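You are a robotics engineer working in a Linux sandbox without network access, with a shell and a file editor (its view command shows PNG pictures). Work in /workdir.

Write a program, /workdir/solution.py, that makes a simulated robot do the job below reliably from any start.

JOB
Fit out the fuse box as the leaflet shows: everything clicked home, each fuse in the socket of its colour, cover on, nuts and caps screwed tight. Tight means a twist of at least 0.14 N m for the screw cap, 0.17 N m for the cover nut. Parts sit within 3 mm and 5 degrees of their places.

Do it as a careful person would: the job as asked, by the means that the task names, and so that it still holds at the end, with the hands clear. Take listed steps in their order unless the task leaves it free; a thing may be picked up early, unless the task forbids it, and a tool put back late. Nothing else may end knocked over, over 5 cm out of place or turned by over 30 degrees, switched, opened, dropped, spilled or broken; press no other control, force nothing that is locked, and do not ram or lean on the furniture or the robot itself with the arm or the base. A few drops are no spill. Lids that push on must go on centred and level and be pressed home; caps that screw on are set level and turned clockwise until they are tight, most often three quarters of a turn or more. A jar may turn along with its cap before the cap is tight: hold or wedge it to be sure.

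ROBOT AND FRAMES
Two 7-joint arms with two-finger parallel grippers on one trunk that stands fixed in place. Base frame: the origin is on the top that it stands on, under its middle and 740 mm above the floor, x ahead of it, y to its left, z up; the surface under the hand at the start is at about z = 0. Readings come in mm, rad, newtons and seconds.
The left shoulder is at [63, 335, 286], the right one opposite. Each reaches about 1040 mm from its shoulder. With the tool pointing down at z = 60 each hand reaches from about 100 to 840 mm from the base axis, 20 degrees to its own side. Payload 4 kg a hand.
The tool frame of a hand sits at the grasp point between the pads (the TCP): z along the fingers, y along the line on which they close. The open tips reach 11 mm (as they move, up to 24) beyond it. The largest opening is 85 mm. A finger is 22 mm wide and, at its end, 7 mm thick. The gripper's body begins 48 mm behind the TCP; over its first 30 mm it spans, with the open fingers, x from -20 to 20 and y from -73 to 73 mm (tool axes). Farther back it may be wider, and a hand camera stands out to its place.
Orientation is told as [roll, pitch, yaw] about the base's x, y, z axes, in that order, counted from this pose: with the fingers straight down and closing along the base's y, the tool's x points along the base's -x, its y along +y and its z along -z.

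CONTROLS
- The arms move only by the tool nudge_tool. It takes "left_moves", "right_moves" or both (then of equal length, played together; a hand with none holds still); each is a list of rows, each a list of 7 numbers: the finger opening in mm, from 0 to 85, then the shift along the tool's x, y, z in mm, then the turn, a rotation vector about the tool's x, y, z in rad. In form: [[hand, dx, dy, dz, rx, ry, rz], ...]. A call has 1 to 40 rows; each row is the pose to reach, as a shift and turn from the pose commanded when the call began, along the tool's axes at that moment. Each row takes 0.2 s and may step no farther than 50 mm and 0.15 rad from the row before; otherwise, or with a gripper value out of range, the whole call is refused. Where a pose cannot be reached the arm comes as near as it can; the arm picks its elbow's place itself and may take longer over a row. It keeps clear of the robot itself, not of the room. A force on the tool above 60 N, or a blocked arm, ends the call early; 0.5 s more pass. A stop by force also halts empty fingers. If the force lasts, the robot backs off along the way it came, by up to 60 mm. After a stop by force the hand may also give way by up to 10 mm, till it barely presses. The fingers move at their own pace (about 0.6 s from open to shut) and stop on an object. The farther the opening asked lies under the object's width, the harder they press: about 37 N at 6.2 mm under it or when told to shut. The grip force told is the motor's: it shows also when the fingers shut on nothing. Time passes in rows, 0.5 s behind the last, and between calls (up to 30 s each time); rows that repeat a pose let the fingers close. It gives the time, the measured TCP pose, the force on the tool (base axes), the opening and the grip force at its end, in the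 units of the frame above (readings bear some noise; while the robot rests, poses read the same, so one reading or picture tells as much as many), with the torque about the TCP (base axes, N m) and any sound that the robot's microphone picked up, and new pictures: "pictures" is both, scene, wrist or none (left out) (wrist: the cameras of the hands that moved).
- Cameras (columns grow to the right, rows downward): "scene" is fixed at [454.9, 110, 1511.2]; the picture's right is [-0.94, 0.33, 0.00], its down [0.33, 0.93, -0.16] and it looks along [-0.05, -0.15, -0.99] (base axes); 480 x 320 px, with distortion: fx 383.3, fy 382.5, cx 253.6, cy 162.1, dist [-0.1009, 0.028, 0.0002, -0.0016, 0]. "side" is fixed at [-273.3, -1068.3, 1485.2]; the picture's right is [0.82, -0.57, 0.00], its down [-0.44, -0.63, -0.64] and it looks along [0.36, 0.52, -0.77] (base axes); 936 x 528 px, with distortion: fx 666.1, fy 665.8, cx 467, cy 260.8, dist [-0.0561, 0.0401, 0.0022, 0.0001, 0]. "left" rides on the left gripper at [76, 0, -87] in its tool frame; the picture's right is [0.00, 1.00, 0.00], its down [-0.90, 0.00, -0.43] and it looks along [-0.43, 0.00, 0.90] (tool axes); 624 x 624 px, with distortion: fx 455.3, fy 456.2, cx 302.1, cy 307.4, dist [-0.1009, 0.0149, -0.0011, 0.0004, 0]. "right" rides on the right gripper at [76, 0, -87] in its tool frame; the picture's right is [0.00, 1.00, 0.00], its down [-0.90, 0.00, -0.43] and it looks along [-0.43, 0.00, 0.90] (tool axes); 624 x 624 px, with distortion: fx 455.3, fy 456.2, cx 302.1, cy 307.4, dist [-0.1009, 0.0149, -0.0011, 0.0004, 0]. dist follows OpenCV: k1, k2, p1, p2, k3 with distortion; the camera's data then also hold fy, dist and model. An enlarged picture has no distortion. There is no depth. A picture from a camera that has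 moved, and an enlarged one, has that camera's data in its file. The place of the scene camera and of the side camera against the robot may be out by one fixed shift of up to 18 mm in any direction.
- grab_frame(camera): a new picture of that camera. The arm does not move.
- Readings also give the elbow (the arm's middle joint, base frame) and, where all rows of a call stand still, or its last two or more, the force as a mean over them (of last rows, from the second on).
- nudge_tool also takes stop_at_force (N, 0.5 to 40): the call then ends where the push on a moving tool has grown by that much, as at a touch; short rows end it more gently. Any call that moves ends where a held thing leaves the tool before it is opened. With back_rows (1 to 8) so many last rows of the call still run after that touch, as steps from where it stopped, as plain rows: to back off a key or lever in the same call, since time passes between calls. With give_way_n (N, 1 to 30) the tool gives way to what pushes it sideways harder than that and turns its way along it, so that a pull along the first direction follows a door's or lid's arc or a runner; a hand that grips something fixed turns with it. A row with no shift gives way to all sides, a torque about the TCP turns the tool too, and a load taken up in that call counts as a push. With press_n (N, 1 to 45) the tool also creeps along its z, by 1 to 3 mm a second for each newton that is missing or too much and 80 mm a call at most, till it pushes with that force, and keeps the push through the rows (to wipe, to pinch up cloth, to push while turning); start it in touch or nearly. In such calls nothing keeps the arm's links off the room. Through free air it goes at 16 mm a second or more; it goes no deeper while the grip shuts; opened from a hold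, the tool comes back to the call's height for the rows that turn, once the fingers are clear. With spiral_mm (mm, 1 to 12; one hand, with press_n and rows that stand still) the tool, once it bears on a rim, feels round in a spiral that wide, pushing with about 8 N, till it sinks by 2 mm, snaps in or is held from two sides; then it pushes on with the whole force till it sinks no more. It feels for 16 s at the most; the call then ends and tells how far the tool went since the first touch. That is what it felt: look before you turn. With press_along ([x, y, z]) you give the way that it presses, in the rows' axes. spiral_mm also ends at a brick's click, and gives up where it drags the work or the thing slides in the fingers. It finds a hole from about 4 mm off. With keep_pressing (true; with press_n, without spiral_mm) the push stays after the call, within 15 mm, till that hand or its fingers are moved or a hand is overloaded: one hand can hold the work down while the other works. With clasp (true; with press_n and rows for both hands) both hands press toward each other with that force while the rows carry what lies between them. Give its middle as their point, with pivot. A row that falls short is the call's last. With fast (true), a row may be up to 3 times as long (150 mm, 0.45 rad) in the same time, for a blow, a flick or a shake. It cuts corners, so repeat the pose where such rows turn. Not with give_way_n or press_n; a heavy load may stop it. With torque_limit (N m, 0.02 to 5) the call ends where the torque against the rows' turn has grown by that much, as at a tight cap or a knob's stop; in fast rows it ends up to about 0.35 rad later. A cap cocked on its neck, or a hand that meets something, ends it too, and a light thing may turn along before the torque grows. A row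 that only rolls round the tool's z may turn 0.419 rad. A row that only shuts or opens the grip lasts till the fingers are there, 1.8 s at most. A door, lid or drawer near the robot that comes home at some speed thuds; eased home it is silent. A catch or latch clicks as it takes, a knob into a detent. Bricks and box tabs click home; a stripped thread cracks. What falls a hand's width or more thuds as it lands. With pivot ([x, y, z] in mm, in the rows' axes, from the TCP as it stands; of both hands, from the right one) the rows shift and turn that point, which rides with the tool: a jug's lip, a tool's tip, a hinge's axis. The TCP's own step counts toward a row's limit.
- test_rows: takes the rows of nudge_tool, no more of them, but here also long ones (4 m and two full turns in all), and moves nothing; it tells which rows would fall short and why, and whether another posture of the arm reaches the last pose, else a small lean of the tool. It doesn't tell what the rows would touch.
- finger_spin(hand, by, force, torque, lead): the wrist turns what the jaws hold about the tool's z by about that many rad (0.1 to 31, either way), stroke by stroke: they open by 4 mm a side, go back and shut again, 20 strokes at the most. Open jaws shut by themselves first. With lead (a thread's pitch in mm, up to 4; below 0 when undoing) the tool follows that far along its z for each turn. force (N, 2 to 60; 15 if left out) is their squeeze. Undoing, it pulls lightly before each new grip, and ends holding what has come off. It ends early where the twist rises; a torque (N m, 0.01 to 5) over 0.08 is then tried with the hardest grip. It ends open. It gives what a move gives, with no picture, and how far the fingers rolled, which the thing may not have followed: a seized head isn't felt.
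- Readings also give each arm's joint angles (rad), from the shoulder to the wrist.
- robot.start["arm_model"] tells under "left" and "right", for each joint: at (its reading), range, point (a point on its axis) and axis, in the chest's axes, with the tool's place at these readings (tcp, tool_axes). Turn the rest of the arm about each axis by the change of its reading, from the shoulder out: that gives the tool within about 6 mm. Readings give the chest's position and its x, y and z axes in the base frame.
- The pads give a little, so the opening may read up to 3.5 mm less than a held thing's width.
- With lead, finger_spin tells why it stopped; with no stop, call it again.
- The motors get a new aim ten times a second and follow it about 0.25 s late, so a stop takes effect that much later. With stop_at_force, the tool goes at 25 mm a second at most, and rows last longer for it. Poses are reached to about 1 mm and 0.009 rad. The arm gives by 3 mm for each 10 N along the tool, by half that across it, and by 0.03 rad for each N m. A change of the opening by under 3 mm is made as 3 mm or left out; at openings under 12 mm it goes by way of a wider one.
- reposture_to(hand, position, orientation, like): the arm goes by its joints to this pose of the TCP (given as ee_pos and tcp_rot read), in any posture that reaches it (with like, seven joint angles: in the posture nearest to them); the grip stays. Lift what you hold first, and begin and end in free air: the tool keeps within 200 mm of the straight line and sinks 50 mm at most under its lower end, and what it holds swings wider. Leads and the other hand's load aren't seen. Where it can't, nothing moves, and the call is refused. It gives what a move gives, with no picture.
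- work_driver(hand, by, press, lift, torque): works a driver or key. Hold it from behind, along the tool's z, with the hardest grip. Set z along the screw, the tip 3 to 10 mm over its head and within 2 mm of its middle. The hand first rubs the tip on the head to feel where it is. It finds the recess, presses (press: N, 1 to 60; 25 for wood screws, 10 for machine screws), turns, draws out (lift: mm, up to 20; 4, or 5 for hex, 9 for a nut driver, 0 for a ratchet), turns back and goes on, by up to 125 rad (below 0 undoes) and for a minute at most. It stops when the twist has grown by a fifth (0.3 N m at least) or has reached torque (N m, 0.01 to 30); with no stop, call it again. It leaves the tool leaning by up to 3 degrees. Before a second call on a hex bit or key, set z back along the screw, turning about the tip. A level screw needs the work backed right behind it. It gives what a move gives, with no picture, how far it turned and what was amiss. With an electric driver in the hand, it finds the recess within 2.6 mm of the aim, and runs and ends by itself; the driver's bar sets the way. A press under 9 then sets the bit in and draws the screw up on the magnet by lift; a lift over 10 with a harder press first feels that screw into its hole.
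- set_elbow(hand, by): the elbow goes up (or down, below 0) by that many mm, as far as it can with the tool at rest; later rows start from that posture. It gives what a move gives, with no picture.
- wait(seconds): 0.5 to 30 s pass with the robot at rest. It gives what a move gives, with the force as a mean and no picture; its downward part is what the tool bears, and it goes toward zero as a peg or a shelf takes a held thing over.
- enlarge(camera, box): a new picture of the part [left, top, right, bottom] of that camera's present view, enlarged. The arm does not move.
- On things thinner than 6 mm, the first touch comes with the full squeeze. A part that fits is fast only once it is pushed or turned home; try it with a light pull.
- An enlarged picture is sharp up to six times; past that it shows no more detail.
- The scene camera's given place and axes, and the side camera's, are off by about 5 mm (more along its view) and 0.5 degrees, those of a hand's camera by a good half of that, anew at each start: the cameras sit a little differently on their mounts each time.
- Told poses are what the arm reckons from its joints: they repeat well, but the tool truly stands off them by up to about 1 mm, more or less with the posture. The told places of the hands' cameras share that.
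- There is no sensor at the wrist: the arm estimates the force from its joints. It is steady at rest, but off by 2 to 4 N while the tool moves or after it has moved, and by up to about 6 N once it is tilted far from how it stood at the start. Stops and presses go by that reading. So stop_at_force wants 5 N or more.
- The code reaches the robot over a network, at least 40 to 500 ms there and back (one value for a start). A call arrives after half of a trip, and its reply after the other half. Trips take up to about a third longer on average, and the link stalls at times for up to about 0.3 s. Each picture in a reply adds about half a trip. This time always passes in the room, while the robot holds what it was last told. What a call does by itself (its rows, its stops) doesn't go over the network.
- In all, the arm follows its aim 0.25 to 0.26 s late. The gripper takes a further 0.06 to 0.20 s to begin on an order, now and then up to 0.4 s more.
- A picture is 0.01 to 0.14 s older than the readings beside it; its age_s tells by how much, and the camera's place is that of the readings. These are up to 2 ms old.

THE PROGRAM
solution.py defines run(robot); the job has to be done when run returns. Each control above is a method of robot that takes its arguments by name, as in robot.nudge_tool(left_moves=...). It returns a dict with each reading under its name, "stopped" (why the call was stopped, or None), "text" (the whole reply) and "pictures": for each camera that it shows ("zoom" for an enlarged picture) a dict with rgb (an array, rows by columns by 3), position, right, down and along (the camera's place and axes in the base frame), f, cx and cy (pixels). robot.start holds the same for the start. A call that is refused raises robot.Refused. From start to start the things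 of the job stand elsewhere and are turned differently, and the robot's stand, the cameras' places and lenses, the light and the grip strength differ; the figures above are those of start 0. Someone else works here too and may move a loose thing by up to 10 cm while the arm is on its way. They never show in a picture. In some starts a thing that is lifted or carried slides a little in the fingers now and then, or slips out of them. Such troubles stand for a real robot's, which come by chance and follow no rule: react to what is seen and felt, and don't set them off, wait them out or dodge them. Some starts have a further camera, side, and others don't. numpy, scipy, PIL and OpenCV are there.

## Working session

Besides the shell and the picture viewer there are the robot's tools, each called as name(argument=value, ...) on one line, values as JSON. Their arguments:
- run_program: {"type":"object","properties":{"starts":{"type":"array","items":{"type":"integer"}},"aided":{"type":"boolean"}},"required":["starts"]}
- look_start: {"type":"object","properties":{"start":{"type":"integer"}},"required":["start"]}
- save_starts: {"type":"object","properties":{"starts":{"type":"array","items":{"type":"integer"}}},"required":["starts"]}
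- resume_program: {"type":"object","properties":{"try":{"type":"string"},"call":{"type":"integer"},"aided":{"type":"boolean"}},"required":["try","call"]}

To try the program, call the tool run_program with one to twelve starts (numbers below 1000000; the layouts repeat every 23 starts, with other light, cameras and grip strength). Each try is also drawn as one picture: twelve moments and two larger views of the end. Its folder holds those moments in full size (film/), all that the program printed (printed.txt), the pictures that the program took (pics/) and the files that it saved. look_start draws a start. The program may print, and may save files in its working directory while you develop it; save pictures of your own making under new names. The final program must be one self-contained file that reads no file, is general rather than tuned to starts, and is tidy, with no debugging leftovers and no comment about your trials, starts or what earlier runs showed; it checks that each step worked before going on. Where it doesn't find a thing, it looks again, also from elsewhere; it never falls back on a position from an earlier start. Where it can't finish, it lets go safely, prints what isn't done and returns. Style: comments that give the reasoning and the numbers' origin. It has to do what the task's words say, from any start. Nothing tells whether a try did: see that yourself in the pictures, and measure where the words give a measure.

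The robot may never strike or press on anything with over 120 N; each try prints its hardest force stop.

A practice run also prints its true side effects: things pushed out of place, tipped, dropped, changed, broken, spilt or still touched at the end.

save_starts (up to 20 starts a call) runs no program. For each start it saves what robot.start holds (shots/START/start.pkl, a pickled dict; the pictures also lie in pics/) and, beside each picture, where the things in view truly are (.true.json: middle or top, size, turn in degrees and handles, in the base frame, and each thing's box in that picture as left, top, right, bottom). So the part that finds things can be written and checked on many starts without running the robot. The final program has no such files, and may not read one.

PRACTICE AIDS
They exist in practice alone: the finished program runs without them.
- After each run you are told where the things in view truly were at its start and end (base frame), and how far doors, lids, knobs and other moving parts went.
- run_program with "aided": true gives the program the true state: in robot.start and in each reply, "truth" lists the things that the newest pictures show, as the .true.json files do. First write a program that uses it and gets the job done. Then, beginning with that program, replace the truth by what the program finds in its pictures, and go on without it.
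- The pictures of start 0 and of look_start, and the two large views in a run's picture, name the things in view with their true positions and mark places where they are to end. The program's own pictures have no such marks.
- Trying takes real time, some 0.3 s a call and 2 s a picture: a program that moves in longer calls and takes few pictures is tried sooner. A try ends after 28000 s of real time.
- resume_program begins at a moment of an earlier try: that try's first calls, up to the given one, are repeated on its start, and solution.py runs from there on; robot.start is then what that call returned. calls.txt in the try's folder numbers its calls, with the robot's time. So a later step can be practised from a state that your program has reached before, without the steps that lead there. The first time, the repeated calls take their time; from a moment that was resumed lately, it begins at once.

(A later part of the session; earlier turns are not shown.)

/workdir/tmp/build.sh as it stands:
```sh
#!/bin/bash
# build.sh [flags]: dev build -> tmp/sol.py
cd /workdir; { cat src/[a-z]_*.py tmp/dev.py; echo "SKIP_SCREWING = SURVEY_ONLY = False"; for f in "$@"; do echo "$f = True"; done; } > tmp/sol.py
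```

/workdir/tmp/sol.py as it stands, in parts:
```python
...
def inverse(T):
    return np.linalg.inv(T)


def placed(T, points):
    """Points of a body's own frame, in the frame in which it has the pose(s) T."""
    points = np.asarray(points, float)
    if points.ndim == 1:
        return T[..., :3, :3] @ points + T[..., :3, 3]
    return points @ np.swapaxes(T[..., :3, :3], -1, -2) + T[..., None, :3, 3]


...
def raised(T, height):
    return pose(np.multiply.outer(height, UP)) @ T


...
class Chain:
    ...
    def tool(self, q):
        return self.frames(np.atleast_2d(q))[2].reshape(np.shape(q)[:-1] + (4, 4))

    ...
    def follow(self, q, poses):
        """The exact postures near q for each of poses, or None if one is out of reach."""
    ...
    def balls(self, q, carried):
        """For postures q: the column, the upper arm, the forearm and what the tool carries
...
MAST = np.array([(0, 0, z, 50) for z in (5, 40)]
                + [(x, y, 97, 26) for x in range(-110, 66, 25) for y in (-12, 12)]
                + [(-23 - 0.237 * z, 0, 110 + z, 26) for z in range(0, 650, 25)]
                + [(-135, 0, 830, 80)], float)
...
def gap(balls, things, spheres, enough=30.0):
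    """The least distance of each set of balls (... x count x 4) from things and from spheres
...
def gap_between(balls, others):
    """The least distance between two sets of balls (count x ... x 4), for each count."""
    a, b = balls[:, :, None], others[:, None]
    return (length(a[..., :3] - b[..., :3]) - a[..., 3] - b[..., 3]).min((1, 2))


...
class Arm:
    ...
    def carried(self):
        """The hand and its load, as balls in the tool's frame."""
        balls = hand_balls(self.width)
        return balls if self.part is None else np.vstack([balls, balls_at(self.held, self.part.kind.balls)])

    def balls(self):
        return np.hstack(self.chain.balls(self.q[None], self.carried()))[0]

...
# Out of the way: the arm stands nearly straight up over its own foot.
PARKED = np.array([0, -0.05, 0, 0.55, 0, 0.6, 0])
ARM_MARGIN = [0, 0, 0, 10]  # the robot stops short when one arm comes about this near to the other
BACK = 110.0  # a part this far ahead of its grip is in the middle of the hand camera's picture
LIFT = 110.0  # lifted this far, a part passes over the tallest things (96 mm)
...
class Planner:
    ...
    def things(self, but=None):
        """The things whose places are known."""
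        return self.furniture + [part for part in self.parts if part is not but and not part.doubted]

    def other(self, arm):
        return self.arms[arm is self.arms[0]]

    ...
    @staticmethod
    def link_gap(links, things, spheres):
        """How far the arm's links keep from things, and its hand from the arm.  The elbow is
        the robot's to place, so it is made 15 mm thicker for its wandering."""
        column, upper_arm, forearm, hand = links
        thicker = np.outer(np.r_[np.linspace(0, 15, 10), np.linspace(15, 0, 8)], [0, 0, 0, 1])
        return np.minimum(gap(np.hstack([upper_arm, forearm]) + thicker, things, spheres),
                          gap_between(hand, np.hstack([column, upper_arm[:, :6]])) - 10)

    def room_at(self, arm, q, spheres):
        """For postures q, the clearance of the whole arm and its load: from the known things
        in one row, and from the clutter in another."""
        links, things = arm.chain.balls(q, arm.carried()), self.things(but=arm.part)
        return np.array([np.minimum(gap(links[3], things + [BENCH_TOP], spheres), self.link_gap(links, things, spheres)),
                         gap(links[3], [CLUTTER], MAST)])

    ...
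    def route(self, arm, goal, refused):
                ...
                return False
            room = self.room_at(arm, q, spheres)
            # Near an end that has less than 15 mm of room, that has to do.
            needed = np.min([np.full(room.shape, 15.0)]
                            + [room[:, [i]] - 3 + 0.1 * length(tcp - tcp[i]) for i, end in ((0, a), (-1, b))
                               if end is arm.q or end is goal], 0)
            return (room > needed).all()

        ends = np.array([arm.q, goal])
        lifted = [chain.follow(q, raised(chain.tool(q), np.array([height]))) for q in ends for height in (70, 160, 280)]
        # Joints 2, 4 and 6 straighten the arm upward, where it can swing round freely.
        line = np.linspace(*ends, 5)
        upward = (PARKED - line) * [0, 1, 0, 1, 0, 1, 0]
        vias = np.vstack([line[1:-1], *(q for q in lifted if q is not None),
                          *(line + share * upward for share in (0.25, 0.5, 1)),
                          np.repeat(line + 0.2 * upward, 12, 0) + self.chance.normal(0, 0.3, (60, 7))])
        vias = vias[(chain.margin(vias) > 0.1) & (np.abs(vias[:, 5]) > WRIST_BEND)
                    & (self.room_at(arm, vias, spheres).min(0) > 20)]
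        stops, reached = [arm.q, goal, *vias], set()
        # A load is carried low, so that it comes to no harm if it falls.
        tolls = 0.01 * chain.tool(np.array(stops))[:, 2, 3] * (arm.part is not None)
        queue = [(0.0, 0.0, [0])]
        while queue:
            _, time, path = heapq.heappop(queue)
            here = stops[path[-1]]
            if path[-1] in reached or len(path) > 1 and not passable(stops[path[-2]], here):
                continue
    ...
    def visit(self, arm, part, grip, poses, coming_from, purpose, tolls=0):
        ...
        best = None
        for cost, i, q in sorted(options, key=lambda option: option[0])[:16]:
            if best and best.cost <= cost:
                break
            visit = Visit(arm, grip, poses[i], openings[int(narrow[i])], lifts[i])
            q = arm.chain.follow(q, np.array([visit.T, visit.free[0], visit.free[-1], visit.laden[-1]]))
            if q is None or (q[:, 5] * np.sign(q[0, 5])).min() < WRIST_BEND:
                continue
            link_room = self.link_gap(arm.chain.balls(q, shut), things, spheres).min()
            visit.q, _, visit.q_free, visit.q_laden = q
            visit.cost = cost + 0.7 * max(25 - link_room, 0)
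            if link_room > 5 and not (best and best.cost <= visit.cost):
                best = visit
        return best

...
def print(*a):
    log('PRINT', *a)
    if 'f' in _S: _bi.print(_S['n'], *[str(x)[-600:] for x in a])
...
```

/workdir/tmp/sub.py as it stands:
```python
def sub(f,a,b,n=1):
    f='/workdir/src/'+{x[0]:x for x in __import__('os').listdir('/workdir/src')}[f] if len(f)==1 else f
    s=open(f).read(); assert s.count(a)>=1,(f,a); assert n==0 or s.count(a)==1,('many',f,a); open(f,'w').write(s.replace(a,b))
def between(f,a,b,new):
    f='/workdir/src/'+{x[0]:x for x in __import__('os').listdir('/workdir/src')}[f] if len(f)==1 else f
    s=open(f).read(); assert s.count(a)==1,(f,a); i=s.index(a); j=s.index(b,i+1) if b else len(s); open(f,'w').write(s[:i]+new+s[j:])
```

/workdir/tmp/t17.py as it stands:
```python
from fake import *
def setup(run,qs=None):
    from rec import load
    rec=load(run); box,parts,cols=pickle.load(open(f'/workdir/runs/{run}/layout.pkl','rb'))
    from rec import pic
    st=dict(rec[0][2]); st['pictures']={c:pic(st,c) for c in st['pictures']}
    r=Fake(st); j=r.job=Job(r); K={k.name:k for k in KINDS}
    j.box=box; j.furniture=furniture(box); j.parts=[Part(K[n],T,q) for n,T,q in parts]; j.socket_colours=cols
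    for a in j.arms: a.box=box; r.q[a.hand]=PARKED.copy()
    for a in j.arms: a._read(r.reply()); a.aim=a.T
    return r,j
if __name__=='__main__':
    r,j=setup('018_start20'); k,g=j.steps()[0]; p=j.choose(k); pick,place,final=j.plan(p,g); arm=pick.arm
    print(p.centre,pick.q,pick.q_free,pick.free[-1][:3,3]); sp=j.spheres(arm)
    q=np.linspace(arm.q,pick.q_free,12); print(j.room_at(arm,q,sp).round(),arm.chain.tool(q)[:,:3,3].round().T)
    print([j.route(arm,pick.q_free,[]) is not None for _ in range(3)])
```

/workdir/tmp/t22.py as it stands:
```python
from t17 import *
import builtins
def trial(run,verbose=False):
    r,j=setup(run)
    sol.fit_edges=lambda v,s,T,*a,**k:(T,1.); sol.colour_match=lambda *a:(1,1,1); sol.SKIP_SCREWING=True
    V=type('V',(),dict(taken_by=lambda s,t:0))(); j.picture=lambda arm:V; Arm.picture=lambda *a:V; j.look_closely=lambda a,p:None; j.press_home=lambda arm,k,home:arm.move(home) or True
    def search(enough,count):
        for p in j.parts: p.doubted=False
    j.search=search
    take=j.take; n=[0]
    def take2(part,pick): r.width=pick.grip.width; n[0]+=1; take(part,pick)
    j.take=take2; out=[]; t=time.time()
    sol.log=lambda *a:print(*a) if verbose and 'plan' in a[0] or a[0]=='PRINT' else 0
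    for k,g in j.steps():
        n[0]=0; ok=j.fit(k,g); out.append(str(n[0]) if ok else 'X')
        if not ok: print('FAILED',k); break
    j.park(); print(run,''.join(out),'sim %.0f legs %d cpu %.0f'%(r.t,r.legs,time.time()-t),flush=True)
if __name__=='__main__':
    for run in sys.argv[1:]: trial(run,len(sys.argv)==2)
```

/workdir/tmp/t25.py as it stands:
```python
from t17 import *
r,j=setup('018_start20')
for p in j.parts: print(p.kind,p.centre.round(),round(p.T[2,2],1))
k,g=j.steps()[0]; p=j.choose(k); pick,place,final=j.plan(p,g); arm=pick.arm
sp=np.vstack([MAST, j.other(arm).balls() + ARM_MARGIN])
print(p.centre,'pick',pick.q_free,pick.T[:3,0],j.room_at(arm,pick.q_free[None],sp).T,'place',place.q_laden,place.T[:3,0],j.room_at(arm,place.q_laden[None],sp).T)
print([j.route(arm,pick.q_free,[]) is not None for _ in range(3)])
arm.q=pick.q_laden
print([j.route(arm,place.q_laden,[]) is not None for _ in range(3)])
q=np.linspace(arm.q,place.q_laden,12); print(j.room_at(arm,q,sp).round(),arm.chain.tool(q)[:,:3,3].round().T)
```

View /workdir/runs/019_start20/film.png

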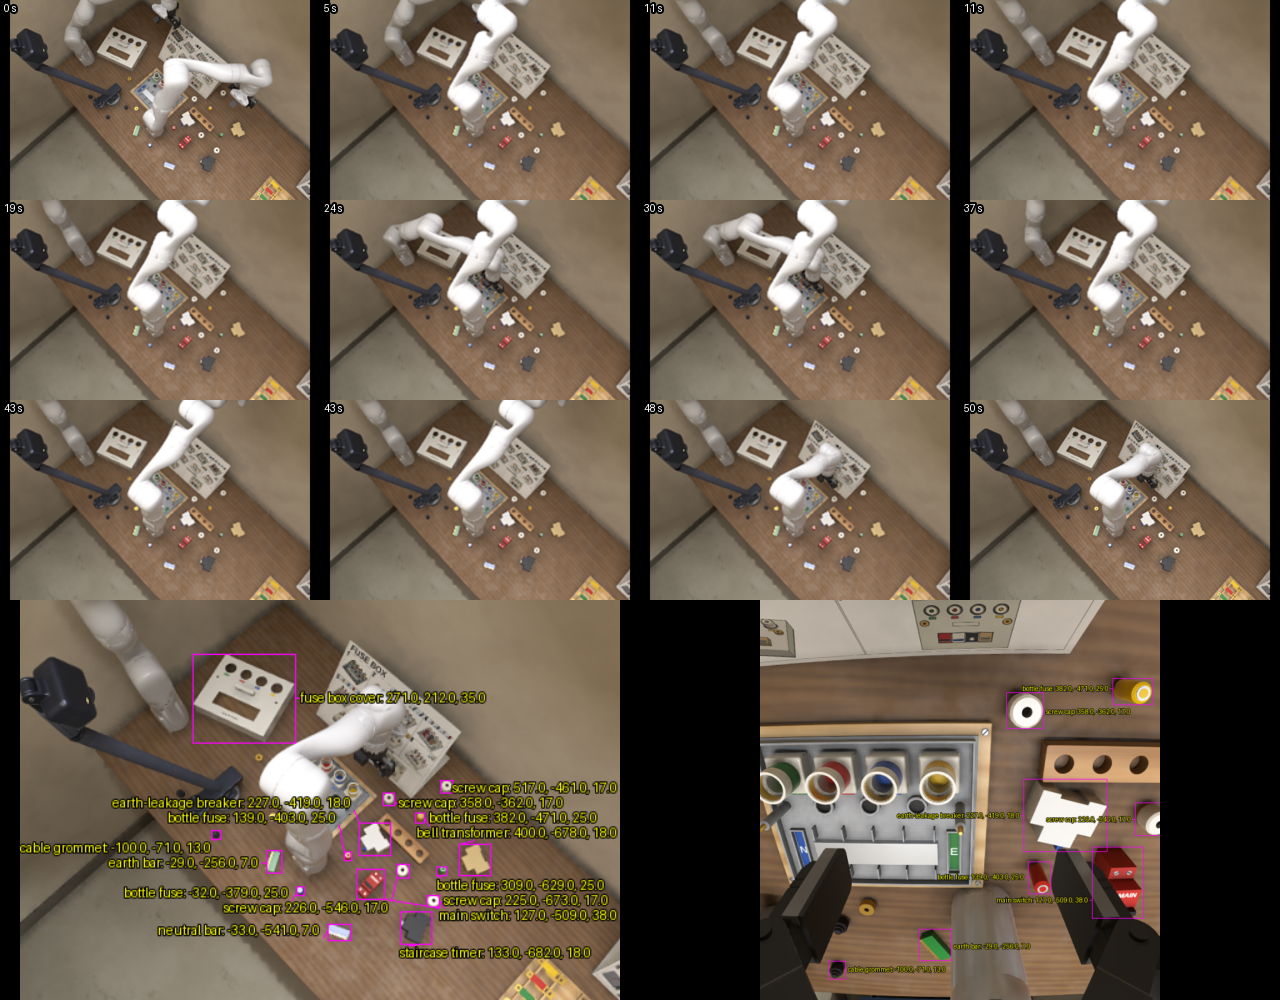

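```bash
cd /workdir/tmp; cat > e2.py <<'EOF'
from sub import *
between('h','        ends = np.array([arm.q, goal])','        vias = vias[(chain.margin','''        ends = np.array([arm.q, goal])
        lifted = [chain.follow(q, raised(chain.tool(q), np.array([height]))) for q in ends for height in (70, 160, 280)]
        near = np.vstack([ends, *(q for q in lifted if q is not None)])
        # Joint 1 swings the arm round at one height; joints 2, 4 and 6 straighten it upward.
        swung = [near + [swing, 0, 0, 0, 0, 0, 0] for swing in (-0.9, -0.35, 0.35, 0.9)]
        line = np.linspace(*ends, 5)
        upward = (PARKED - line) * [0, 1, 0, 1, 0, 1, 0]
        vias = np.vstack([line[1:-1], near[2:], *swung, *(line + share * upward for share in (0.25, 0.5, 1)),
                          np.repeat(line + 0.2 * upward, 8, 0) + self.chance.normal(0, 0.3, (40, 7)),
                          np.repeat(ends, 15, 0) + self.chance.normal(0, 0.2, (30, 7))])
''')
EOF
python e2.py; bash build.sh; time python t25.py | tail -8;  time python t22.py 018_start20
```

```text
cap [ 226. -544.   17.] 1.0
[  21.66 -103.71   13.  ] pick [ 1.66  0.49 -0.    1.79  0.    0.86  0.7 ] [-0.71 -0.71 -0.  ] [[21.57 21.57]] place [ 1.18  0.57 -0.    1.57  0.    1.    2.22] [-0.97  0.26  0.  ] [[29.61 30.  ]]
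[False, False, False]
[True, True, True]
[[22. 30. 30. 30. 30. 30. 30. 30. 30. 30. 30. 30.]
 [22. 30. 30. 30. 30. 30. 30. 30. 30. 30. 30. 30.]] [[  22.   40.   59.   78.   98.  118.  139.  160.  181.  202.  223.  245.]
 [-104. -110. -116. -121. -125. -129. -131. -132. -132. -132. -130. -127.]
 [ 143.  144.  146.  147.  149.  150.  152.  153.  155.  156.  158.  159.]]
  plan left final lean 0 0 opening 41.0 cost 5.5 16.0
PRINT grommet: the left arm finds no clear way
  plan left final lean 0 0 opening 41.0 cost 5.5 14.9
PRINT grommet: the left arm finds no clear way
  plan left final lean 0 0 opening 41.0 cost 5.5 13.3
PRINT grommet: the left arm finds no clear way
  plan left final lean 0 0 opening 41.0 cost 5.5 13.0
PRINT grommet: the left arm finds no clear way
  plan left final lean 0 0 opening 41.0 cost 7.4 17.2
  plan left [ -20. -140.    0.] lean 15 15 opening 41.0 cost 5.0 10.2
  plan left final lean 0 0 opening 41.0 cost 2.2 4.0
  plan left final lean 0 0 opening 41.0 cost 12.7 15.8
  plan right [500. 260.   0.] lean 60 30 opening 80.0 cost 33.6 49.4
PRINT earth bar: the right arm finds no clear way
  plan right [500. 260.   0.] lean 60 30 opening 80.0 cost 32.8 48.8
PRINT earth bar: the right arm finds no clear way
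  plan left [507. 271.   7.] lean 15 15 opening 80.0 cost 10.7 54.0
PRINT earth bar: the left arm finds no clear way
  plan left [507. 271.   7.] lean 15 15 opening 80.0 cost 10.8 53.1
PRINT earth bar: the left arm finds no clear way
  plan left [ -89. -147.    7.] lean 15 15 opening 42.0 cost 24.1 51.1
PRINT earth bar: the left arm finds no clear way
  plan left [ -89. -147.    7.] lean 15 15 opening 42.0 cost 29.5 50.6
PRINT earth bar: the left arm finds no clear way
  plan left [313.  31.   7.] lean 15 15 opening 42.0 cost 27.6 61.9
PRINT earth bar: the left arm finds no clear way
  plan left [ -89. -147.    7.] lean 15 15 opening 42.0 cost 19.8 54.2
PRINT earth bar: the left arm finds no clear way
FAILED earth bar
018_start20 121X sim 88 legs 19 cpu 355
real	0m2.466s
user	0m2.965s
sys	0m0.180s

real	5m56.171s
user	5m56.648s
sys	0m0.144s
```

```bash
cd /workdir/tmp; cat > t26.py <<'EOF'
from t17 import *
r,j=setup('018_start20')
arm=j.arms[0]; sp=np.vstack([MAST, j.other(arm).balls() + ARM_MARGIN])
print(j.box.round(2), placed(inverse(j.box),arm.chain.shoulder))
def detail(q):
    L=arm.chain.balls(q,arm.carried()); th=j.things()
    print(' tcp',arm.chain.tool(q)[:,:3,3].round().T)
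    for n,l in zip(['col','upper','fore','hand'],L): print('  ',n,'things',gap(l,th,sp[:0] if 0 else MAST[:1]).round(),'mast',gap(l,[],MAST).round(),'arm',gap(l,[],sp[len(MAST):]).round())
    print('  room',j.room_at(arm,q,sp).round())
goal=np.array([1.66,0.49,0,1.79,0,0.86,0.7])
detail(np.linspace(PARKED,goal,10))
via=goal+[-0.9,0,0,0,0,0,0]
detail(np.linspace(PARKED,via,10))
detail(np.linspace(via,goal,10))
EOF
python t26.py
```

```text
[[   0.      1.      0.    224.97]
 [  -1.      0.      0.   -184.96]
 [   0.      0.      1.      0.  ]
 [   0.      0.      0.      1.  ]] [-515.42 -163.42  285.8 ]
 tcp [[ 466.  558.  605.  601.  549.  459.  343.  221.  108.   20.]
 [ 329.  236.  118.   -6. -116. -198. -239. -235. -187. -105.]
 [1122. 1022.  907.  783.  655.  529.  410.  303.  213.  143.]]
   col things [24. 24. 24. 24. 23. 23. 23. 23. 23. 23.] mast [30. 30. 30. 30. 30. 30. 30. 30. 30. 30.] arm [30. 30. 30. 30. 30. 30. 30. 30. 30. 30.]
   upper things [26. 26. 27. 27. 28. 28. 29. 30. 30. 30.] mast [30. 30. 30. 30. 30. 30. 30. 30. 30. 30.] arm [30. 30. 30. 30. 30. 30. 30. 30. 30. 30.]
   fore things [30. 30. 30. 30. 30. 30. 30. 30. 30. 30.] mast [30. 30. 30. 30. 30. 30. 30. 30. 30. 30.] arm [30. 30. 30. 30. 30. 30. 30. 30. 30. 30.]
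   hand things [17. 30. -3. -7. 30. 30. 30. 30. 30. 30.] mast [30. 30. 30. 30. 30. 30. 30. 30. 30. 22.] arm [30. 30. 30. 30. 30. 30. 30. 30. 14. 30.]
  room [[11. 12. -3. -7. 28. 28. 29. 30. 14. 22.]
 [30. 30. 30. 30. 30. 30. 30. 30. 30. 22.]]
 tcp [[ 466.  565.  636.  676.  684.  663.  615.  547.  465.  376.]
 [ 329.  286.  230.  169.  109.   58.   20.    2.    4.   28.]
 [1122. 1022.  907.  783.  655.  529.  410.  303.  213.  143.]]
   col things [24. 24. 24. 24. 24. 24. 24. 23. 23. 23.] mast [30. 30. 30. 30. 30. 30. 30. 30. 30. 30.] arm [30. 30. 30. 30. 30. 30. 30. 30. 30. 30.]
   upper things [26. 26. 26. 26. 27. 27. 27. 27. 27. 28.] mast [30. 30. 30. 30. 30. 30. 30. 30. 30. 30.] arm [30. 30. 30. 30. 30. 30. 30. 30. 30. 30.]
   fore things [30. 30. 30. 30. 30. 30. 30. 30. 30. 30.] mast [30. 30. 30. 30. 30. 30. 30. 30. 30. 30.] arm [30. 30. 30. 30. 30. 30. 30. 30. 30. 30.]
   hand things [ 17.  30. -26. -72. -88. -73. -31.  -0.   1.  30.] mast [30. 30. 30. 30. 30. 30. 30. 30. 30. 30.] arm [30. 30. 30. 30. 30. 30. 30. 30. 30. 30.]
  room [[ 11.  12. -26. -72. -88. -73. -31.  -0.   1.  28.]
 [ 30.  30.  30.  30.  30.  30.  30.  30.  30.  30.]]
 tcp [[ 376.  344.  310.  273.  233.  192.  150.  107.   63.   20.]
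 [  28.   -2.  -29.  -52.  -71.  -87.  -98. -105. -107. -105.]
 [ 143.  143.  143.  143.  143.  143.  143.  143.  143.  143.]]
   col things [23. 23. 23. 23. 23. 23. 23. 23. 23. 23.] mast [30. 30. 30. 30. 30. 30. 30. 30. 30. 30.] arm [30. 30. 30. 30. 30. 30. 30. 30. 30. 30.]
   upper things [28. 28. 29. 29. 29. 30. 30. 30. 30. 30.] mast [30. 30. 30. 30. 30. 30. 30. 30. 30. 30.] arm [30. 30. 30. 30. 30. 30. 30. 30. 30. 30.]
   fore things [30. 30. 30. 30. 30. 30. 30. 30. 30. 30.] mast [30. 30. 30. 30. 30. 30. 30. 30. 30. 30.] arm [30. 30. 30. 30. 30. 30. 30. 30. 30. 30.]
   hand things [30. 30. 30. 30. 30. 30. 30. 30. 30. 30.] mast [30. 30. 30. 30. 30. 30. 30. 30. 30. 22.] arm [30. 30. 30. 30. 30. 30. 30. 30. 30. 30.]
  room [[28. 28. 29. 29. 29. 30. 30. 30. 30. 22.]
 [30. 30. 30. 30. 30. 30. 30. 30. 30. 22.]]
```

```bash
cd /workdir/tmp; cat > e3.py <<'EOF'
from sub import *
between('h','        # Joint 1 swings the arm round','        vias = vias[(chain.margin','''        # Joint 1 swings the arm round at one height.  Joints 2, 4 and 6 draw it in, folded or
        # straight up, so that it can swing round freely.
        swung = [near + [swing, 0, 0, 0, 0, 0, 0] for swing in (-0.5, 0.5)]
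        line = np.linspace(*ends, 5)
        folded, straight = (np.where(np.arange(7) % 2, np.copysign(q, line), line) for q in (FOLDED, PARKED))
        between = np.vstack([(line + folded) / 2, (folded + straight) / 2])
        vias = np.vstack([line[1:-1], near[2:], *swung, folded, straight, between,
                          np.repeat(between, 4, 0) + self.chance.normal(0, 0.3, (40, 7)),
                          np.repeat(ends, 15, 0) + self.chance.normal(0, 0.2, (30, 7))])
''')
sub('h','''PARKED = np.array([0, -0.05, 0, 0.55, 0, 0.6, 0])
''','''PARKED = np.array([0, -0.05, 0, 0.55, 0, 0.6, 0])
FOLDED = np.array([0, 0, 0, 1.4, 0, 1.7, 0])  # the hand hangs 470 mm high, 320 mm from the foot
''')
EOF
python e3.py; bash build.sh; time python t25.py | tail -6;  time python t22.py 018_start20
```

```text
[False, False, False]
[True, True, True]
[[22. 30. 30. 30. 30. 30. 30. 30. 30. 30. 30. 30.]
 [22. 30. 30. 30. 30. 30. 30. 30. 30. 30. 30. 30.]] [[  22.   40.   59.   78.   98.  118.  139.  160.  181.  202.  223.  245.]
 [-104. -110. -116. -121. -125. -129. -131. -132. -132. -132. -130. -127.]
 [ 143.  144.  146.  147.  149.  150.  152.  153.  155.  156.  158.  159.]]
  plan left final lean 0 0 opening 41.0 cost 5.5 16.0
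PRINT grommet: the left arm finds no clear way
  plan left final lean 0 0 opening 41.0 cost 5.5 14.9
PRINT grommet: the left arm finds no clear way
  plan left final lean 0 0 opening 41.0 cost 5.5 13.3
PRINT grommet: the left arm finds no clear way
  plan left final lean 0 0 opening 41.0 cost 5.5 13.0
PRINT grommet: the left arm finds no clear way
  plan left final lean 0 0 opening 41.0 cost 7.4 17.2
  plan left [ -20. -140.    0.] lean 15 15 opening 41.0 cost 5.0 10.2
  plan left final lean 0 0 opening 41.0 cost 2.2 4.0
  plan left final lean 0 0 opening 41.0 cost 12.7 15.8
PRINT grommet: the left arm finds no clear way
  plan left final lean 0 0 opening 41.0 cost 10.8 19.0
  plan right [500. 260.   0.] lean 60 30 opening 80.0 cost 33.6 49.4
PRINT earth bar: the right arm finds no clear way
  plan right [500. 260.   0.] lean 60 30 opening 80.0 cost 32.8 48.8
PRINT earth bar: the right arm finds no clear way
  plan left [507. 271.   7.] lean 15 15 opening 80.0 cost 10.7 54.0
PRINT earth bar: the left arm finds no clear way
  plan left [507. 271.   7.] lean 15 15 opening 80.0 cost 10.8 53.1
  plan left [ -20. -120.    0.] lean 30 60 opening 80.0 cost 6.8 47.1
  plan left final lean 0 0 opening 30.0 cost 7.8 23.6
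  plan right [ -60. -760.    0.] lean 45 45 opening 80.0 cost 14.9 30.0
  plan right final lean 0 0 opening 30.0 cost 8.2 19.6
  plan right [ -40. -760.    0.] lean 30 30 opening 61.0 cost 12.2 23.0
  plan right final lean 0 0 opening 61.0 cost 8.9 19.2
  plan right [  -2. -640.   18.] lean 30 30 opening 53.0 cost 17.2 45.7
  plan right [500. 280.   0.] lean 30 60 opening 61.0 cost 7.0 43.2
  plan left final lean 0 0 opening 61.0 cost 4.5 8.2
  plan right [ 132. -798.   18.] lean 0 0 opening 61.0 cost 5.2 42.1
  plan right [500. 280.   0.] lean 60 30 opening 61.0 cost 15.1 35.9
  plan left final lean 0 0 opening 61.0 cost 4.5 6.8
  plan right [500. 280.   0.] lean 30 60 opening 61.0 cost 13.4 41.4
  plan left final lean 0 0 opening 61.0 cost 4.5 7.9
  plan right final lean 0 0 opening 37.0 cost 5.0 6.6
  plan right [ 140. -760.    0.] lean 45 45 opening 37.0 cost 11.2 19.3
  plan right final lean 0 0 opening 37.0 cost 3.4 10.7
  plan right [  20. -720.    0.] lean 45 45 opening 37.0 cost 16.6 22.8
  plan right final lean 0 0 opening 37.0 cost 3.9 14.6
  plan right final lean 0 0 opening 37.0 cost 3.2 12.6
  plan left final lean 0 0 opening 30.0 cost 16.9 4.6
  plan left final lean 0 0 opening 40.7 cost 2.4 1.9
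  plan left final lean 0 0 opening 40.7 cost 4.6 4.3
  plan right final lean 0 0 opening 50.0 cost 9.9 3.5
PRINT cap: the left arm finds no clear way
  plan right final lean 0 0 opening 50.0 cost 10.1 3.5
  plan right final lean 0 0 opening 50.0 cost 13.2 8.4
  plan right [ 460. -520.    0.] lean 15 15 opening 50.0 cost 5.0 12.2
  plan right final lean 0 0 opening 50.0 cost 2.2 10.0
  plan right final lean 0 0 opening 50.0 cost 5.3 13.7
018_start20 12232233212211111121 sim 808 legs 147 cpu 488
real	0m2.490s
user	0m2.999s
sys	0m0.250s

real	8m9.364s
user	8m9.749s
sys	0m0.220s
```

```bash
cd /workdir/tmp; cat > e4.py <<'EOF'
from sub import *
between('h','    def link_gap(','    def room_at','''    def link_gap(links, things, spheres, wander=0):
        """How far the arm's links keep from things, and its hand from the arm, if the elbow
        may be so many mm out of its place."""
        column, upper_arm, forearm, hand = links
        thicker = np.outer(np.r_[np.linspace(0, wander, 10), np.linspace(wander, 0, 8)], [0, 0, 0, 1])
        return np.minimum(gap(np.hstack([upper_arm, forearm]) + thicker, things, spheres),
                          gap_between(hand, np.hstack([column, upper_arm[:, :6]])) - 10)

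''')
sub('h','''            link_room = self.link_gap(arm.chain.balls(q, shut), things, spheres).min()
''','''            # In straight moves the elbow is the robot's to place.
            link_room = self.link_gap(arm.chain.balls(q, shut), things, spheres, wander=12).min()
''')
sub('h','max(25 - link_room, 0)','max(20 - link_room, 0)')
EOF
python e4.py; bash build.sh; time python t25.py | tail -6;  time python t22.py 018_start20
```

```text
[True, True, True]
[True, True, True]
[[22. 30. 30. 30. 30. 30. 30. 30. 30. 30. 30. 30.]
 [22. 30. 30. 30. 30. 30. 30. 30. 30. 30. 30. 30.]] [[  22.   40.   59.   78.   98.  118.  139.  160.  181.  202.  223.  245.]
 [-104. -110. -116. -121. -125. -129. -131. -132. -132. -132. -130. -127.]
 [ 143.  144.  146.  147.  149.  150.  152.  153.  155.  156.  158.  159.]]
  plan left final lean 0 0 opening 41.0 cost 5.5 16.0
  plan left [ -20. -140.    0.] lean 30 30 opening 41.0 cost 7.1 13.1
  plan left final lean 0 0 opening 41.0 cost 2.5 3.0
  plan left final lean 0 0 opening 41.0 cost 11.3 15.1
  plan right [500. 260.   0.] lean 60 30 opening 80.0 cost 29.2 45.9
PRINT earth bar: the right arm finds no clear way
  plan right [500. 260.   0.] lean 60 30 opening 80.0 cost 29.3 45.3
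PRINT earth bar: the right arm finds no clear way
  plan left [507. 271.   7.] lean 15 15 opening 80.0 cost 7.5 49.9
  plan left [ -20. -120.    0.] lean 30 60 opening 80.0 cost 6.8 42.4
  plan left final lean 0 0 opening 30.0 cost 6.6 20.1
  plan right [ -60. -760.    0.] lean 45 45 opening 80.0 cost 14.9 30.0
  plan right final lean 0 0 opening 30.0 cost 8.2 19.6
  plan right [ -40. -760.    0.] lean 30 30 opening 61.0 cost 12.2 23.0
  plan right final lean 0 0 opening 61.0 cost 8.9 19.2
  plan right [  -2. -640.   18.] lean 30 30 opening 53.0 cost 17.2 45.7
  plan right [500. 280.   0.] lean 30 60 opening 61.0 cost 7.0 43.2
  plan left final lean 0 0 opening 61.0 cost 4.5 8.2
  plan right [ 132. -798.   18.] lean 0 0 opening 61.0 cost 5.2 42.1
  plan right [500. 280.   0.] lean 60 30 opening 61.0 cost 15.1 35.9
  plan left final lean 0 0 opening 61.0 cost 4.5 6.8
  plan right [500. 280.   0.] lean 30 60 opening 61.0 cost 13.4 41.4
  plan left final lean 0 0 opening 61.0 cost 4.5 7.9
  plan right final lean 0 0 opening 37.0 cost 5.0 6.6
  plan right [ 140. -760.    0.] lean 45 45 opening 37.0 cost 11.2 19.3
  plan right final lean 0 0 opening 37.0 cost 3.4 10.7
  plan right [  20. -720.    0.] lean 45 45 opening 37.0 cost 16.6 22.8
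  plan right final lean 0 0 opening 37.0 cost 3.9 14.6
  plan right final lean 0 0 opening 37.0 cost 3.2 12.6
  plan left final lean 0 0 opening 30.0 cost 15.1 4.8
  plan left final lean 0 0 opening 40.7 cost 2.4 1.9
  plan left final lean 0 0 opening 40.7 cost 4.6 4.3
  plan right final lean 0 0 opening 50.0 cost 9.9 3.5
  plan right final lean 0 0 opening 50.0 cost 13.2 8.4
  plan right [ 460. -520.    0.] lean 15 15 opening 50.0 cost 5.0 12.2
  plan right final lean 0 0 opening 50.0 cost 2.2 10.0
  plan right final lean 0 0 opening 50.0 cost 5.3 13.7
018_start20 12132233212211111121 sim 763 legs 135 cpu 441
real	0m2.649s
user	0m3.125s
sys	0m0.289s

real	7m22.151s
user	7m22.570s
sys	0m0.184s
```

```bash
cd /workdir; bash tmp/build.sh; cp tmp/sol.py solution.py
```

```text
(no output)
```

run_program(starts=[8,10,12,13])

```text
start 8: the program ran to its end; ended at 701 s after 218 calls; force stops 0; side effects: none; picture: runs/020_start8/film.png
truly, at the start (base frame, mm): bottle fuse middle [509.0, -267.0, 25.0], turned 104.0 degrees; bottle fuse middle [246.0, -79.0, 25.0], turned 79.0 degrees; bottle fuse middle [297.0, -359.0, 25.0], turned 81.0 degrees; bottle fuse middle [540.0, -423.0, 25.0], turned 119.0 degrees; fuse box cover middle [444.0, 398.0, 35.0], turned 100.0 degrees; screw cap middle [632.0, -265.0, 17.0], turned -47.0 degrees; screw cap middle [363.0, -366.0, 17.0], turned 143.0 degrees; screw cap middle [566.0, -235.0, 17.0], turned 132.0 degrees; screw cap middle [530.0, -167.0, 17.0], turned -169.0 degrees; main switch middle [412.0, -469.0, 18.0], turned 69.0 degrees; earth-leakage breaker middle [334.0, -181.0, 38.0], turned -96.0 degrees; staircase timer middle [207.0, -416.0, 18.0], turned -79.0 degrees; bell transformer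 middle [362.0, -255.0, 34.0], turned -106.0 degrees; neutral bar middle [115.0, -61.0, 7.0], turned 91.0 degrees; earth bar middle [155.0, -166.0, 7.0], turned -63.0 degrees; cable grommet middle [252.0, 412.0, 13.0], turned -141.0 degrees
truly, at the end (base frame, mm): bottle fuse middle [509.0, -267.0, 25.0], turned 104.0 degrees; bottle fuse middle [246.0, -79.0, 25.0], turned 79.0 degrees; bottle fuse middle [297.0, -359.0, 25.0], turned 81.0 degrees; bottle fuse middle [540.0, -423.0, 25.0], turned 119.0 degrees; fuse box cover middle [444.0, 398.0, 35.0], turned 100.0 degrees; screw cap middle [632.0, -265.0, 17.0], turned -47.0 degrees; screw cap middle [363.0, -366.0, 17.0], turned 143.0 degrees; screw cap middle [566.0, -235.0, 17.0], turned 132.0 degrees; screw cap middle [530.0, -167.0, 17.0], turned -169.0 degrees; main switch middle [412.0, -469.0, 18.0], turned 69.0 degrees; earth-leakage breaker middle [334.0, -181.0, 38.0], turned -96.0 degrees; staircase timer middle [207.0, -416.0, 18.0], turned -79.0 degrees; bell transformer middle [362.0, -255.0, 34.0], turned -106.0 degrees; neutral bar middle [115.0, -61.0, 7.0], turned 91.0 degrees; earth bar middle [155.0, -166.0, 7.0], turned -63.0 degrees; cable grommet middle [252.0, 412.0, 13.0], turned -141.0 degrees
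67 grommet: the grommet slipped out of the fingers
106 grommet: the grommet looks different from each side
135 grommet: the grommet looks different from each side
172 grommet: the grommet looks different from each side
190 grommet: the right arm finds no clear way
216 Not done: grommet, grommet, earth bar, neutral bar, main switch, earth-leakage breaker, timer, bell transformer, green fuse, red fuse, blue fuse, yellow fuse, cover, nut, nut, cap, cap, cap, cap
218 END sim 701 real 1065

start 10: the program ran to its end; ended at 619 s after 250 calls; force stops 0; side effects: none; picture: runs/020_start10/film.png
truly, at the start (base frame, mm): bottle fuse middle [426.0, -308.0, 25.0], turned -23.0 degrees; bottle fuse middle [475.0, -273.0, 25.0], turned 51.0 degrees; bottle fuse middle [76.0, 48.0, 25.0], turned 14.0 degrees; bottle fuse middle [210.0, -374.0, 25.0], turned -153.0 degrees; fuse box cover middle [385.0, 532.0, 35.0], turned 74.0 degrees; screw cap middle [399.0, -51.0, 17.0], turned 111.0 degrees; screw cap middle [310.0, -289.0, 17.0], turned 168.0 degrees; screw cap middle [576.0, -119.0, 17.0], turned -68.0 degrees; screw cap middle [525.0, -266.0, 17.0], turned -84.0 degrees; main switch middle [209.0, -230.0, 18.0], turned 177.0 degrees; earth-leakage breaker middle [9.0, -136.0, 18.0], turned 102.0 degrees; staircase timer middle [328.0, -141.0, 18.0], turned 162.0 degrees; bell transformer middle [248.0, -89.0, 18.0], turned -151.0 degrees; neutral bar middle [509.0, -370.0, 7.0], turned 160.0 degrees; earth bar middle [58.0, 113.0, 7.0], turned 130.0 degrees; cable grommet middle [187.0, 423.0, 13.0], turned 167.0 degrees
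truly, at the end (base frame, mm): bottle fuse middle [426.0, -308.0, 25.0], turned -23.0 degrees; bottle fuse middle [475.0, -273.0, 25.0], turned 51.0 degrees; bottle fuse middle [76.0, 48.0, 25.0], turned 14.0 degrees; bottle fuse middle [210.0, -374.0, 25.0], turned -153.0 degrees; fuse box cover middle [385.0, 532.0, 35.0], turned 74.0 degrees; screw cap middle [399.0, -51.0, 17.0], turned 111.0 degrees; screw cap middle [310.0, -289.0, 17.0], turned 168.0 degrees; screw cap middle [576.0, -119.0, 17.0], turned -68.0 degrees; screw cap middle [525.0, -266.0, 17.0], turned -84.0 degrees; main switch middle [209.0, -230.0, 18.0], turned 177.0 degrees; earth-leakage breaker middle [9.0, -136.0, 18.0], turned 102.0 degrees; staircase timer middle [328.0, -141.0, 18.0], turned 162.0 degrees; bell transformer middle [248.0, -89.0, 18.0], turned -151.0 degrees; neutral bar middle [480.0, -505.0, 14.0], turned 90.0 degrees; earth bar middle [275.0, 12.0, 30.0], turned -90.0 degrees; cable grommet middle [345.0, 57.0, 30.0], turned -177.0 degrees
182 neutral bar: the neutral bar isn't where it was
189 neutral bar: the neutral bar isn't where it was
196 neutral bar: the neutral bar isn't where it was
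213 neutral bar: the neutral bar isn't where it was
220 neutral bar: the neutral bar isn't where it was
229 neutral bar: the neutral bar isn't where it was
241 neutral bar: the neutral bar isn't where it was
248 Not done: neutral bar, main switch, earth-leakage breaker, timer, bell transformer, green fuse, red fuse, blue fuse, yellow fuse, cover, nut, nut, cap, cap, cap, cap
250 END sim 619 real 1015

start 12: the program ran to its end; ended at 404 s after 155 calls; force stops 0; side effects: none; picture: runs/020_start12/film.png
truly, at the start (base frame, mm): bottle fuse middle [522.0, -267.0, 25.0], turned 153.0 degrees; bottle fuse middle [365.0, -345.0, 25.0], turned -89.0 degrees; bottle fuse middle [406.0, -532.0, 25.0], turned 28.0 degrees; bottle fuse middle [383.0, -393.0, 25.0], turned -38.0 degrees; fuse box cover middle [463.0, 426.0, 35.0], turned 20.0 degrees; screw cap middle [510.0, -95.0, 17.0], turned -58.0 degrees; screw cap middle [651.0, -244.0, 17.0], turned 69.0 degrees; screw cap middle [321.0, -259.0, 17.0], turned 72.0 degrees; screw cap middle [344.0, -515.0, 17.0], turned -15.0 degrees; main switch middle [594.0, -374.0, 18.0], turned -63.0 degrees; earth-leakage breaker middle [165.0, 15.0, 18.0], turned -156.0 degrees; staircase timer middle [209.0, -339.0, 18.0], turned 20.0 degrees; bell transformer middle [286.0, -176.0, 18.0], turned -1.0 degrees; neutral bar middle [196.0, -80.0, 7.0], turned 165.0 degrees; earth bar middle [172.0, -170.0, 7.0], turned 109.0 degrees; cable grommet middle [101.0, 124.0, 13.0], turned -9.0 degrees
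truly, at the end (base frame, mm): bottle fuse middle [522.0, -267.0, 25.0], turned 153.0 degrees; bottle fuse middle [365.0, -345.0, 25.0], turned -89.0 degrees; bottle fuse middle [406.0, -532.0, 25.0], turned 28.0 degrees; bottle fuse middle [383.0, -393.0, 25.0], turned -38.0 degrees; fuse box cover middle [463.0, 426.0, 35.0], turned 20.0 degrees; screw cap middle [510.0, -95.0, 17.0], turned -58.0 degrees; screw cap middle [651.0, -244.0, 17.0], turned 69.0 degrees; screw cap middle [321.0, -259.0, 17.0], turned 72.0 degrees; screw cap middle [344.0, -515.0, 17.0], turned -15.0 degrees; main switch middle [594.0, -374.0, 18.0], turned -63.0 degrees; earth-leakage breaker middle [165.0, 15.0, 18.0], turned -156.0 degrees; staircase timer middle [209.0, -339.0, 18.0], turned 20.0 degrees; bell transformer middle [286.0, -176.0, 18.0], turned -1.0 degrees; neutral bar middle [196.0, -80.0, 7.0], turned 165.0 degrees; earth bar middle [172.0, -170.0, 7.0], turned 109.0 degrees; cable grommet middle [217.0, 23.0, 12.0], turned -163.0 degrees
82 grommet: the grommet slipped out of the fingers
96 grommet: the grommet can't be gripped where it is
106 grommet: the grommet can't be gripped where it is
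114 grommet: the grommet can't be gripped where it is
122 grommet: the grommet can't be gripped where it is
130 grommet: the grommet can't be gripped where it is
132 grommet: the grommet can't be gripped where it is
143 grommet: the fingers shut to 28.1 mm on a grommet of 25.0 mm
153 Not done: grommet, earth bar, neutral bar, main switch, earth-leakage breaker, timer, bell transformer, green fuse, red fuse, blue fuse, yellow fuse, cover, nut, nut, cap, cap, cap, cap
155 END sim 404 real 635

start 13: the program ran to its end; ended at 2243 s after 686 calls; force stops 0; side effects: none; picture: runs/020_start13/film.png
truly, at the start (base frame, mm): bottle fuse middle [211.0, -188.0, 25.0], turned 57.0 degrees; bottle fuse middle [540.0, -444.0, 25.0], turned -40.0 degrees; bottle fuse middle [169.0, -172.0, 25.0], turned 79.0 degrees; bottle fuse middle [265.0, -239.0, 25.0], turned 140.0 degrees; fuse box cover middle [470.0, 364.0, 35.0], turned -1.0 degrees; screw cap middle [175.0, -92.0, 17.0], turned -153.0 degrees; screw cap middle [517.0, -275.0, 17.0], turned -89.0 degrees; screw cap middle [510.0, -494.0, 17.0], turned -6.0 degrees; screw cap middle [157.0, -326.0, 17.0], turned -104.0 degrees; main switch middle [340.0, -345.0, 18.0], turned -53.0 degrees; earth-leakage breaker middle [337.0, -246.0, 18.0], turned 91.0 degrees; staircase timer middle [333.0, -496.0, 18.0], turned 99.0 degrees; bell transformer middle [602.0, -267.0, 18.0], turned 146.0 degrees; neutral bar middle [535.0, -361.0, 7.0], turned 45.0 degrees; earth bar middle [435.0, -485.0, 7.0], turned -131.0 degrees; cable grommet middle [220.0, 455.0, 13.0], turned -100.0 degrees
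truly, at the end (base frame, mm): bottle fuse middle [442.0, 102.0, 63.0], turned 68.0 degrees; bottle fuse middle [441.0, 43.0, 63.0], turned -40.0 degrees; bottle fuse middle [441.0, -14.0, 63.0], turned 79.0 degrees; bottle fuse middle [441.0, -72.0, 63.0], turned 171.0 degrees; fuse box cover middle [375.0, 15.0, 52.0], turned -90.0 degrees; screw cap middle [441.0, 102.0, 79.0], turned -71.0 degrees; screw cap middle [441.0, 44.0, 79.0], turned -10.0 degrees; screw cap middle [441.0, -72.0, 79.0], turned -3.0 degrees; screw cap middle [441.0, -14.0, 79.0], turned -71.0 degrees; main switch middle [325.0, 73.0, 57.0], turned -90.0 degrees; earth-leakage breaker middle [325.0, 34.0, 57.0], turned -89.0 degrees; staircase timer middle [325.0, -5.0, 55.0], turned -90.0 degrees; bell transformer middle [325.0, -44.0, 52.0], turned -90.0 degrees; neutral bar middle [325.0, 118.0, 30.0], turned -90.0 degrees; earth bar middle [325.0, -88.0, 30.0], turned 90.0 degrees; cable grommet middle [395.0, -43.0, 30.0], turned -15.0 degrees
319 timer: the right hand fell short of its aim (None)
362 bell transformer: the bell transformer isn't where it was
429 green fuse: the left hand fell short of its aim (None)
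686 END sim 2243 real 3557
```

```bash
cd /workdir; cut -c1-200 runs/020_start8/log.txt | grep -v "found\|   box\|held loose\|close look\|last look"
```

```text
  15   35.4    mount [ 5.01  1.12 -2.86] [-1.5 -0.8 -0.1] box [375.1  14.7   0. ] 0.001 misfit [-0.1  0.3 -0.9 -0.2 -0.3  0.3  0.3  0.1  0.6  0.7 -0.4 -0.   0.3 -0.4 -0.   0.7 -0.5  0.   1.3  0.3 -0.7
  25   64.8    mount [ 1.53 -1.67  2.15] [ 0.7  3.7 -0. ] box [375.1  15.5   0. ] 0.0051 misfit [ 0.2  0.1 -0.  -0.1 -0.3 -0.3 -0.1  0.1  0.3  0.6  0.3 -0.1  0.1  0.   0.1  0.5  0.3  0.   0.4 -0.4  0.
  40  134.4 STEP grommet real 212
  40  134.4 SURVEY 20 missing [] colours (1, 0, 2, 3) least q 0.66
  40  134.4   plan right final lean 0 0 opening 41.0 cost 3.3 13.2
  50  151.1    held tight [-1.06 -0.31 -0.  ] [ 0. -0.  0.] support 0.62
  54  156.1    touch 17.7 [-0.5  0. ] grip 24.4
  55  157.8    pressed 16.5 [-0.8  0.3] [-7.4 -9.5 30.9] {'snap', 'None'}
  58  161.0    check [ 1.1 -0.8 -0.8] 0.000 support 0.72
  58  161.0 STEP grommet real 258
  58  161.0   plan right final lean 0 0 opening 41.0 cost 1.8 2.7
  67  174.0    !! reposture_to stopped (right hand): the held thing left the tool; the commanded pose is now the measured one None
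  67  174.0 PRINT grommet: the grommet slipped out of the fingers
  71  179.2   plan right [ 87. 120.  12.] lean 0 0 opening 41.0 cost 10.5 23.0
  84  225.6   plan right [100. 120.   0.] lean 45 45 opening 41.0 cost 8.4 16.8
  87  231.9   plan left [ 220. -240.    0.] lean 45 45 opening 41.0 cost 27.1 26.3
  95  269.6   plan right [100. 120.   0.] lean 45 45 opening 41.0 cost 8.7 16.8
 104  296.5   plan right final lean 0 0 opening 41.0 cost 3.1 2.7
 106  300.5 PRINT grommet: the grommet looks different from each side
 106  300.5   plan right [100. 120.   0.] lean 45 45 opening 41.0 cost 7.5 16.8
 109  306.4   plan left [ 220. -240.    0.] lean 45 45 opening 41.0 cost 22.6 26.2
 118  341.6   plan right [100. 120.   0.] lean 45 45 opening 41.0 cost 8.7 16.8
 127  369.7   plan left [ 220. -240.    0.] lean 60 30 opening 41.0 cost 25.3 19.4
 135  399.3 PRINT grommet: the grommet looks different from each side
 137  402.7   plan right [100. 120.   0.] lean 45 45 opening 41.0 cost 8.7 16.8
 158  455.7   plan right final lean 0 0 opening 41.0 cost 3.3 6.4
 161  462.2   plan right [111. 114.  12.] lean 60 30 opening 41.0 cost 15.1 30.9
 165  497.9   plan right final lean 0 0 opening 41.0 cost 6.1 6.4
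 168  508.3   plan right [111. 114.  12.] lean 60 30 opening 41.0 cost 15.1 30.9
 172  541.9 PRINT grommet: the grommet looks different from each side
 174  545.4   plan right final lean 0 0 opening 41.0 cost 7.0 7.3
 177  555.0   plan right [ 89. 126.  12.] lean 45 45 opening 41.0 cost 12.0 37.0
 190  616.1 PRINT grommet: the right arm finds no clear way
 196  639.7   plan right [111. 114.  12.] lean 15 15 opening 41.0 cost 6.2 26.3
 209  675.7 EXTRA
 216  694.5    mount [ 4.98  1.21 -2.81] [-1.  -0.8  0. ] box [374.8  14.6   0. ] -0.0052 misfit [-0.  -0.4 -0.3  0.4  0.2  0.1 -0.3  0.2  0.1 -0.2 -0.3 -0.2  0.5 -0.3  0.1  0.4 -0.3  0.1  1.2  0.3 -0
 216  694.5 PRINT Not done: grommet, grommet, earth bar, neutral bar, main switch, earth-leakage breaker, timer, bell transformer, green fuse, red fuse, blue fuse, yellow fuse, cover, nut, nut, cap, c
 218  700.8 PRINT END sim 701 real 1065
```

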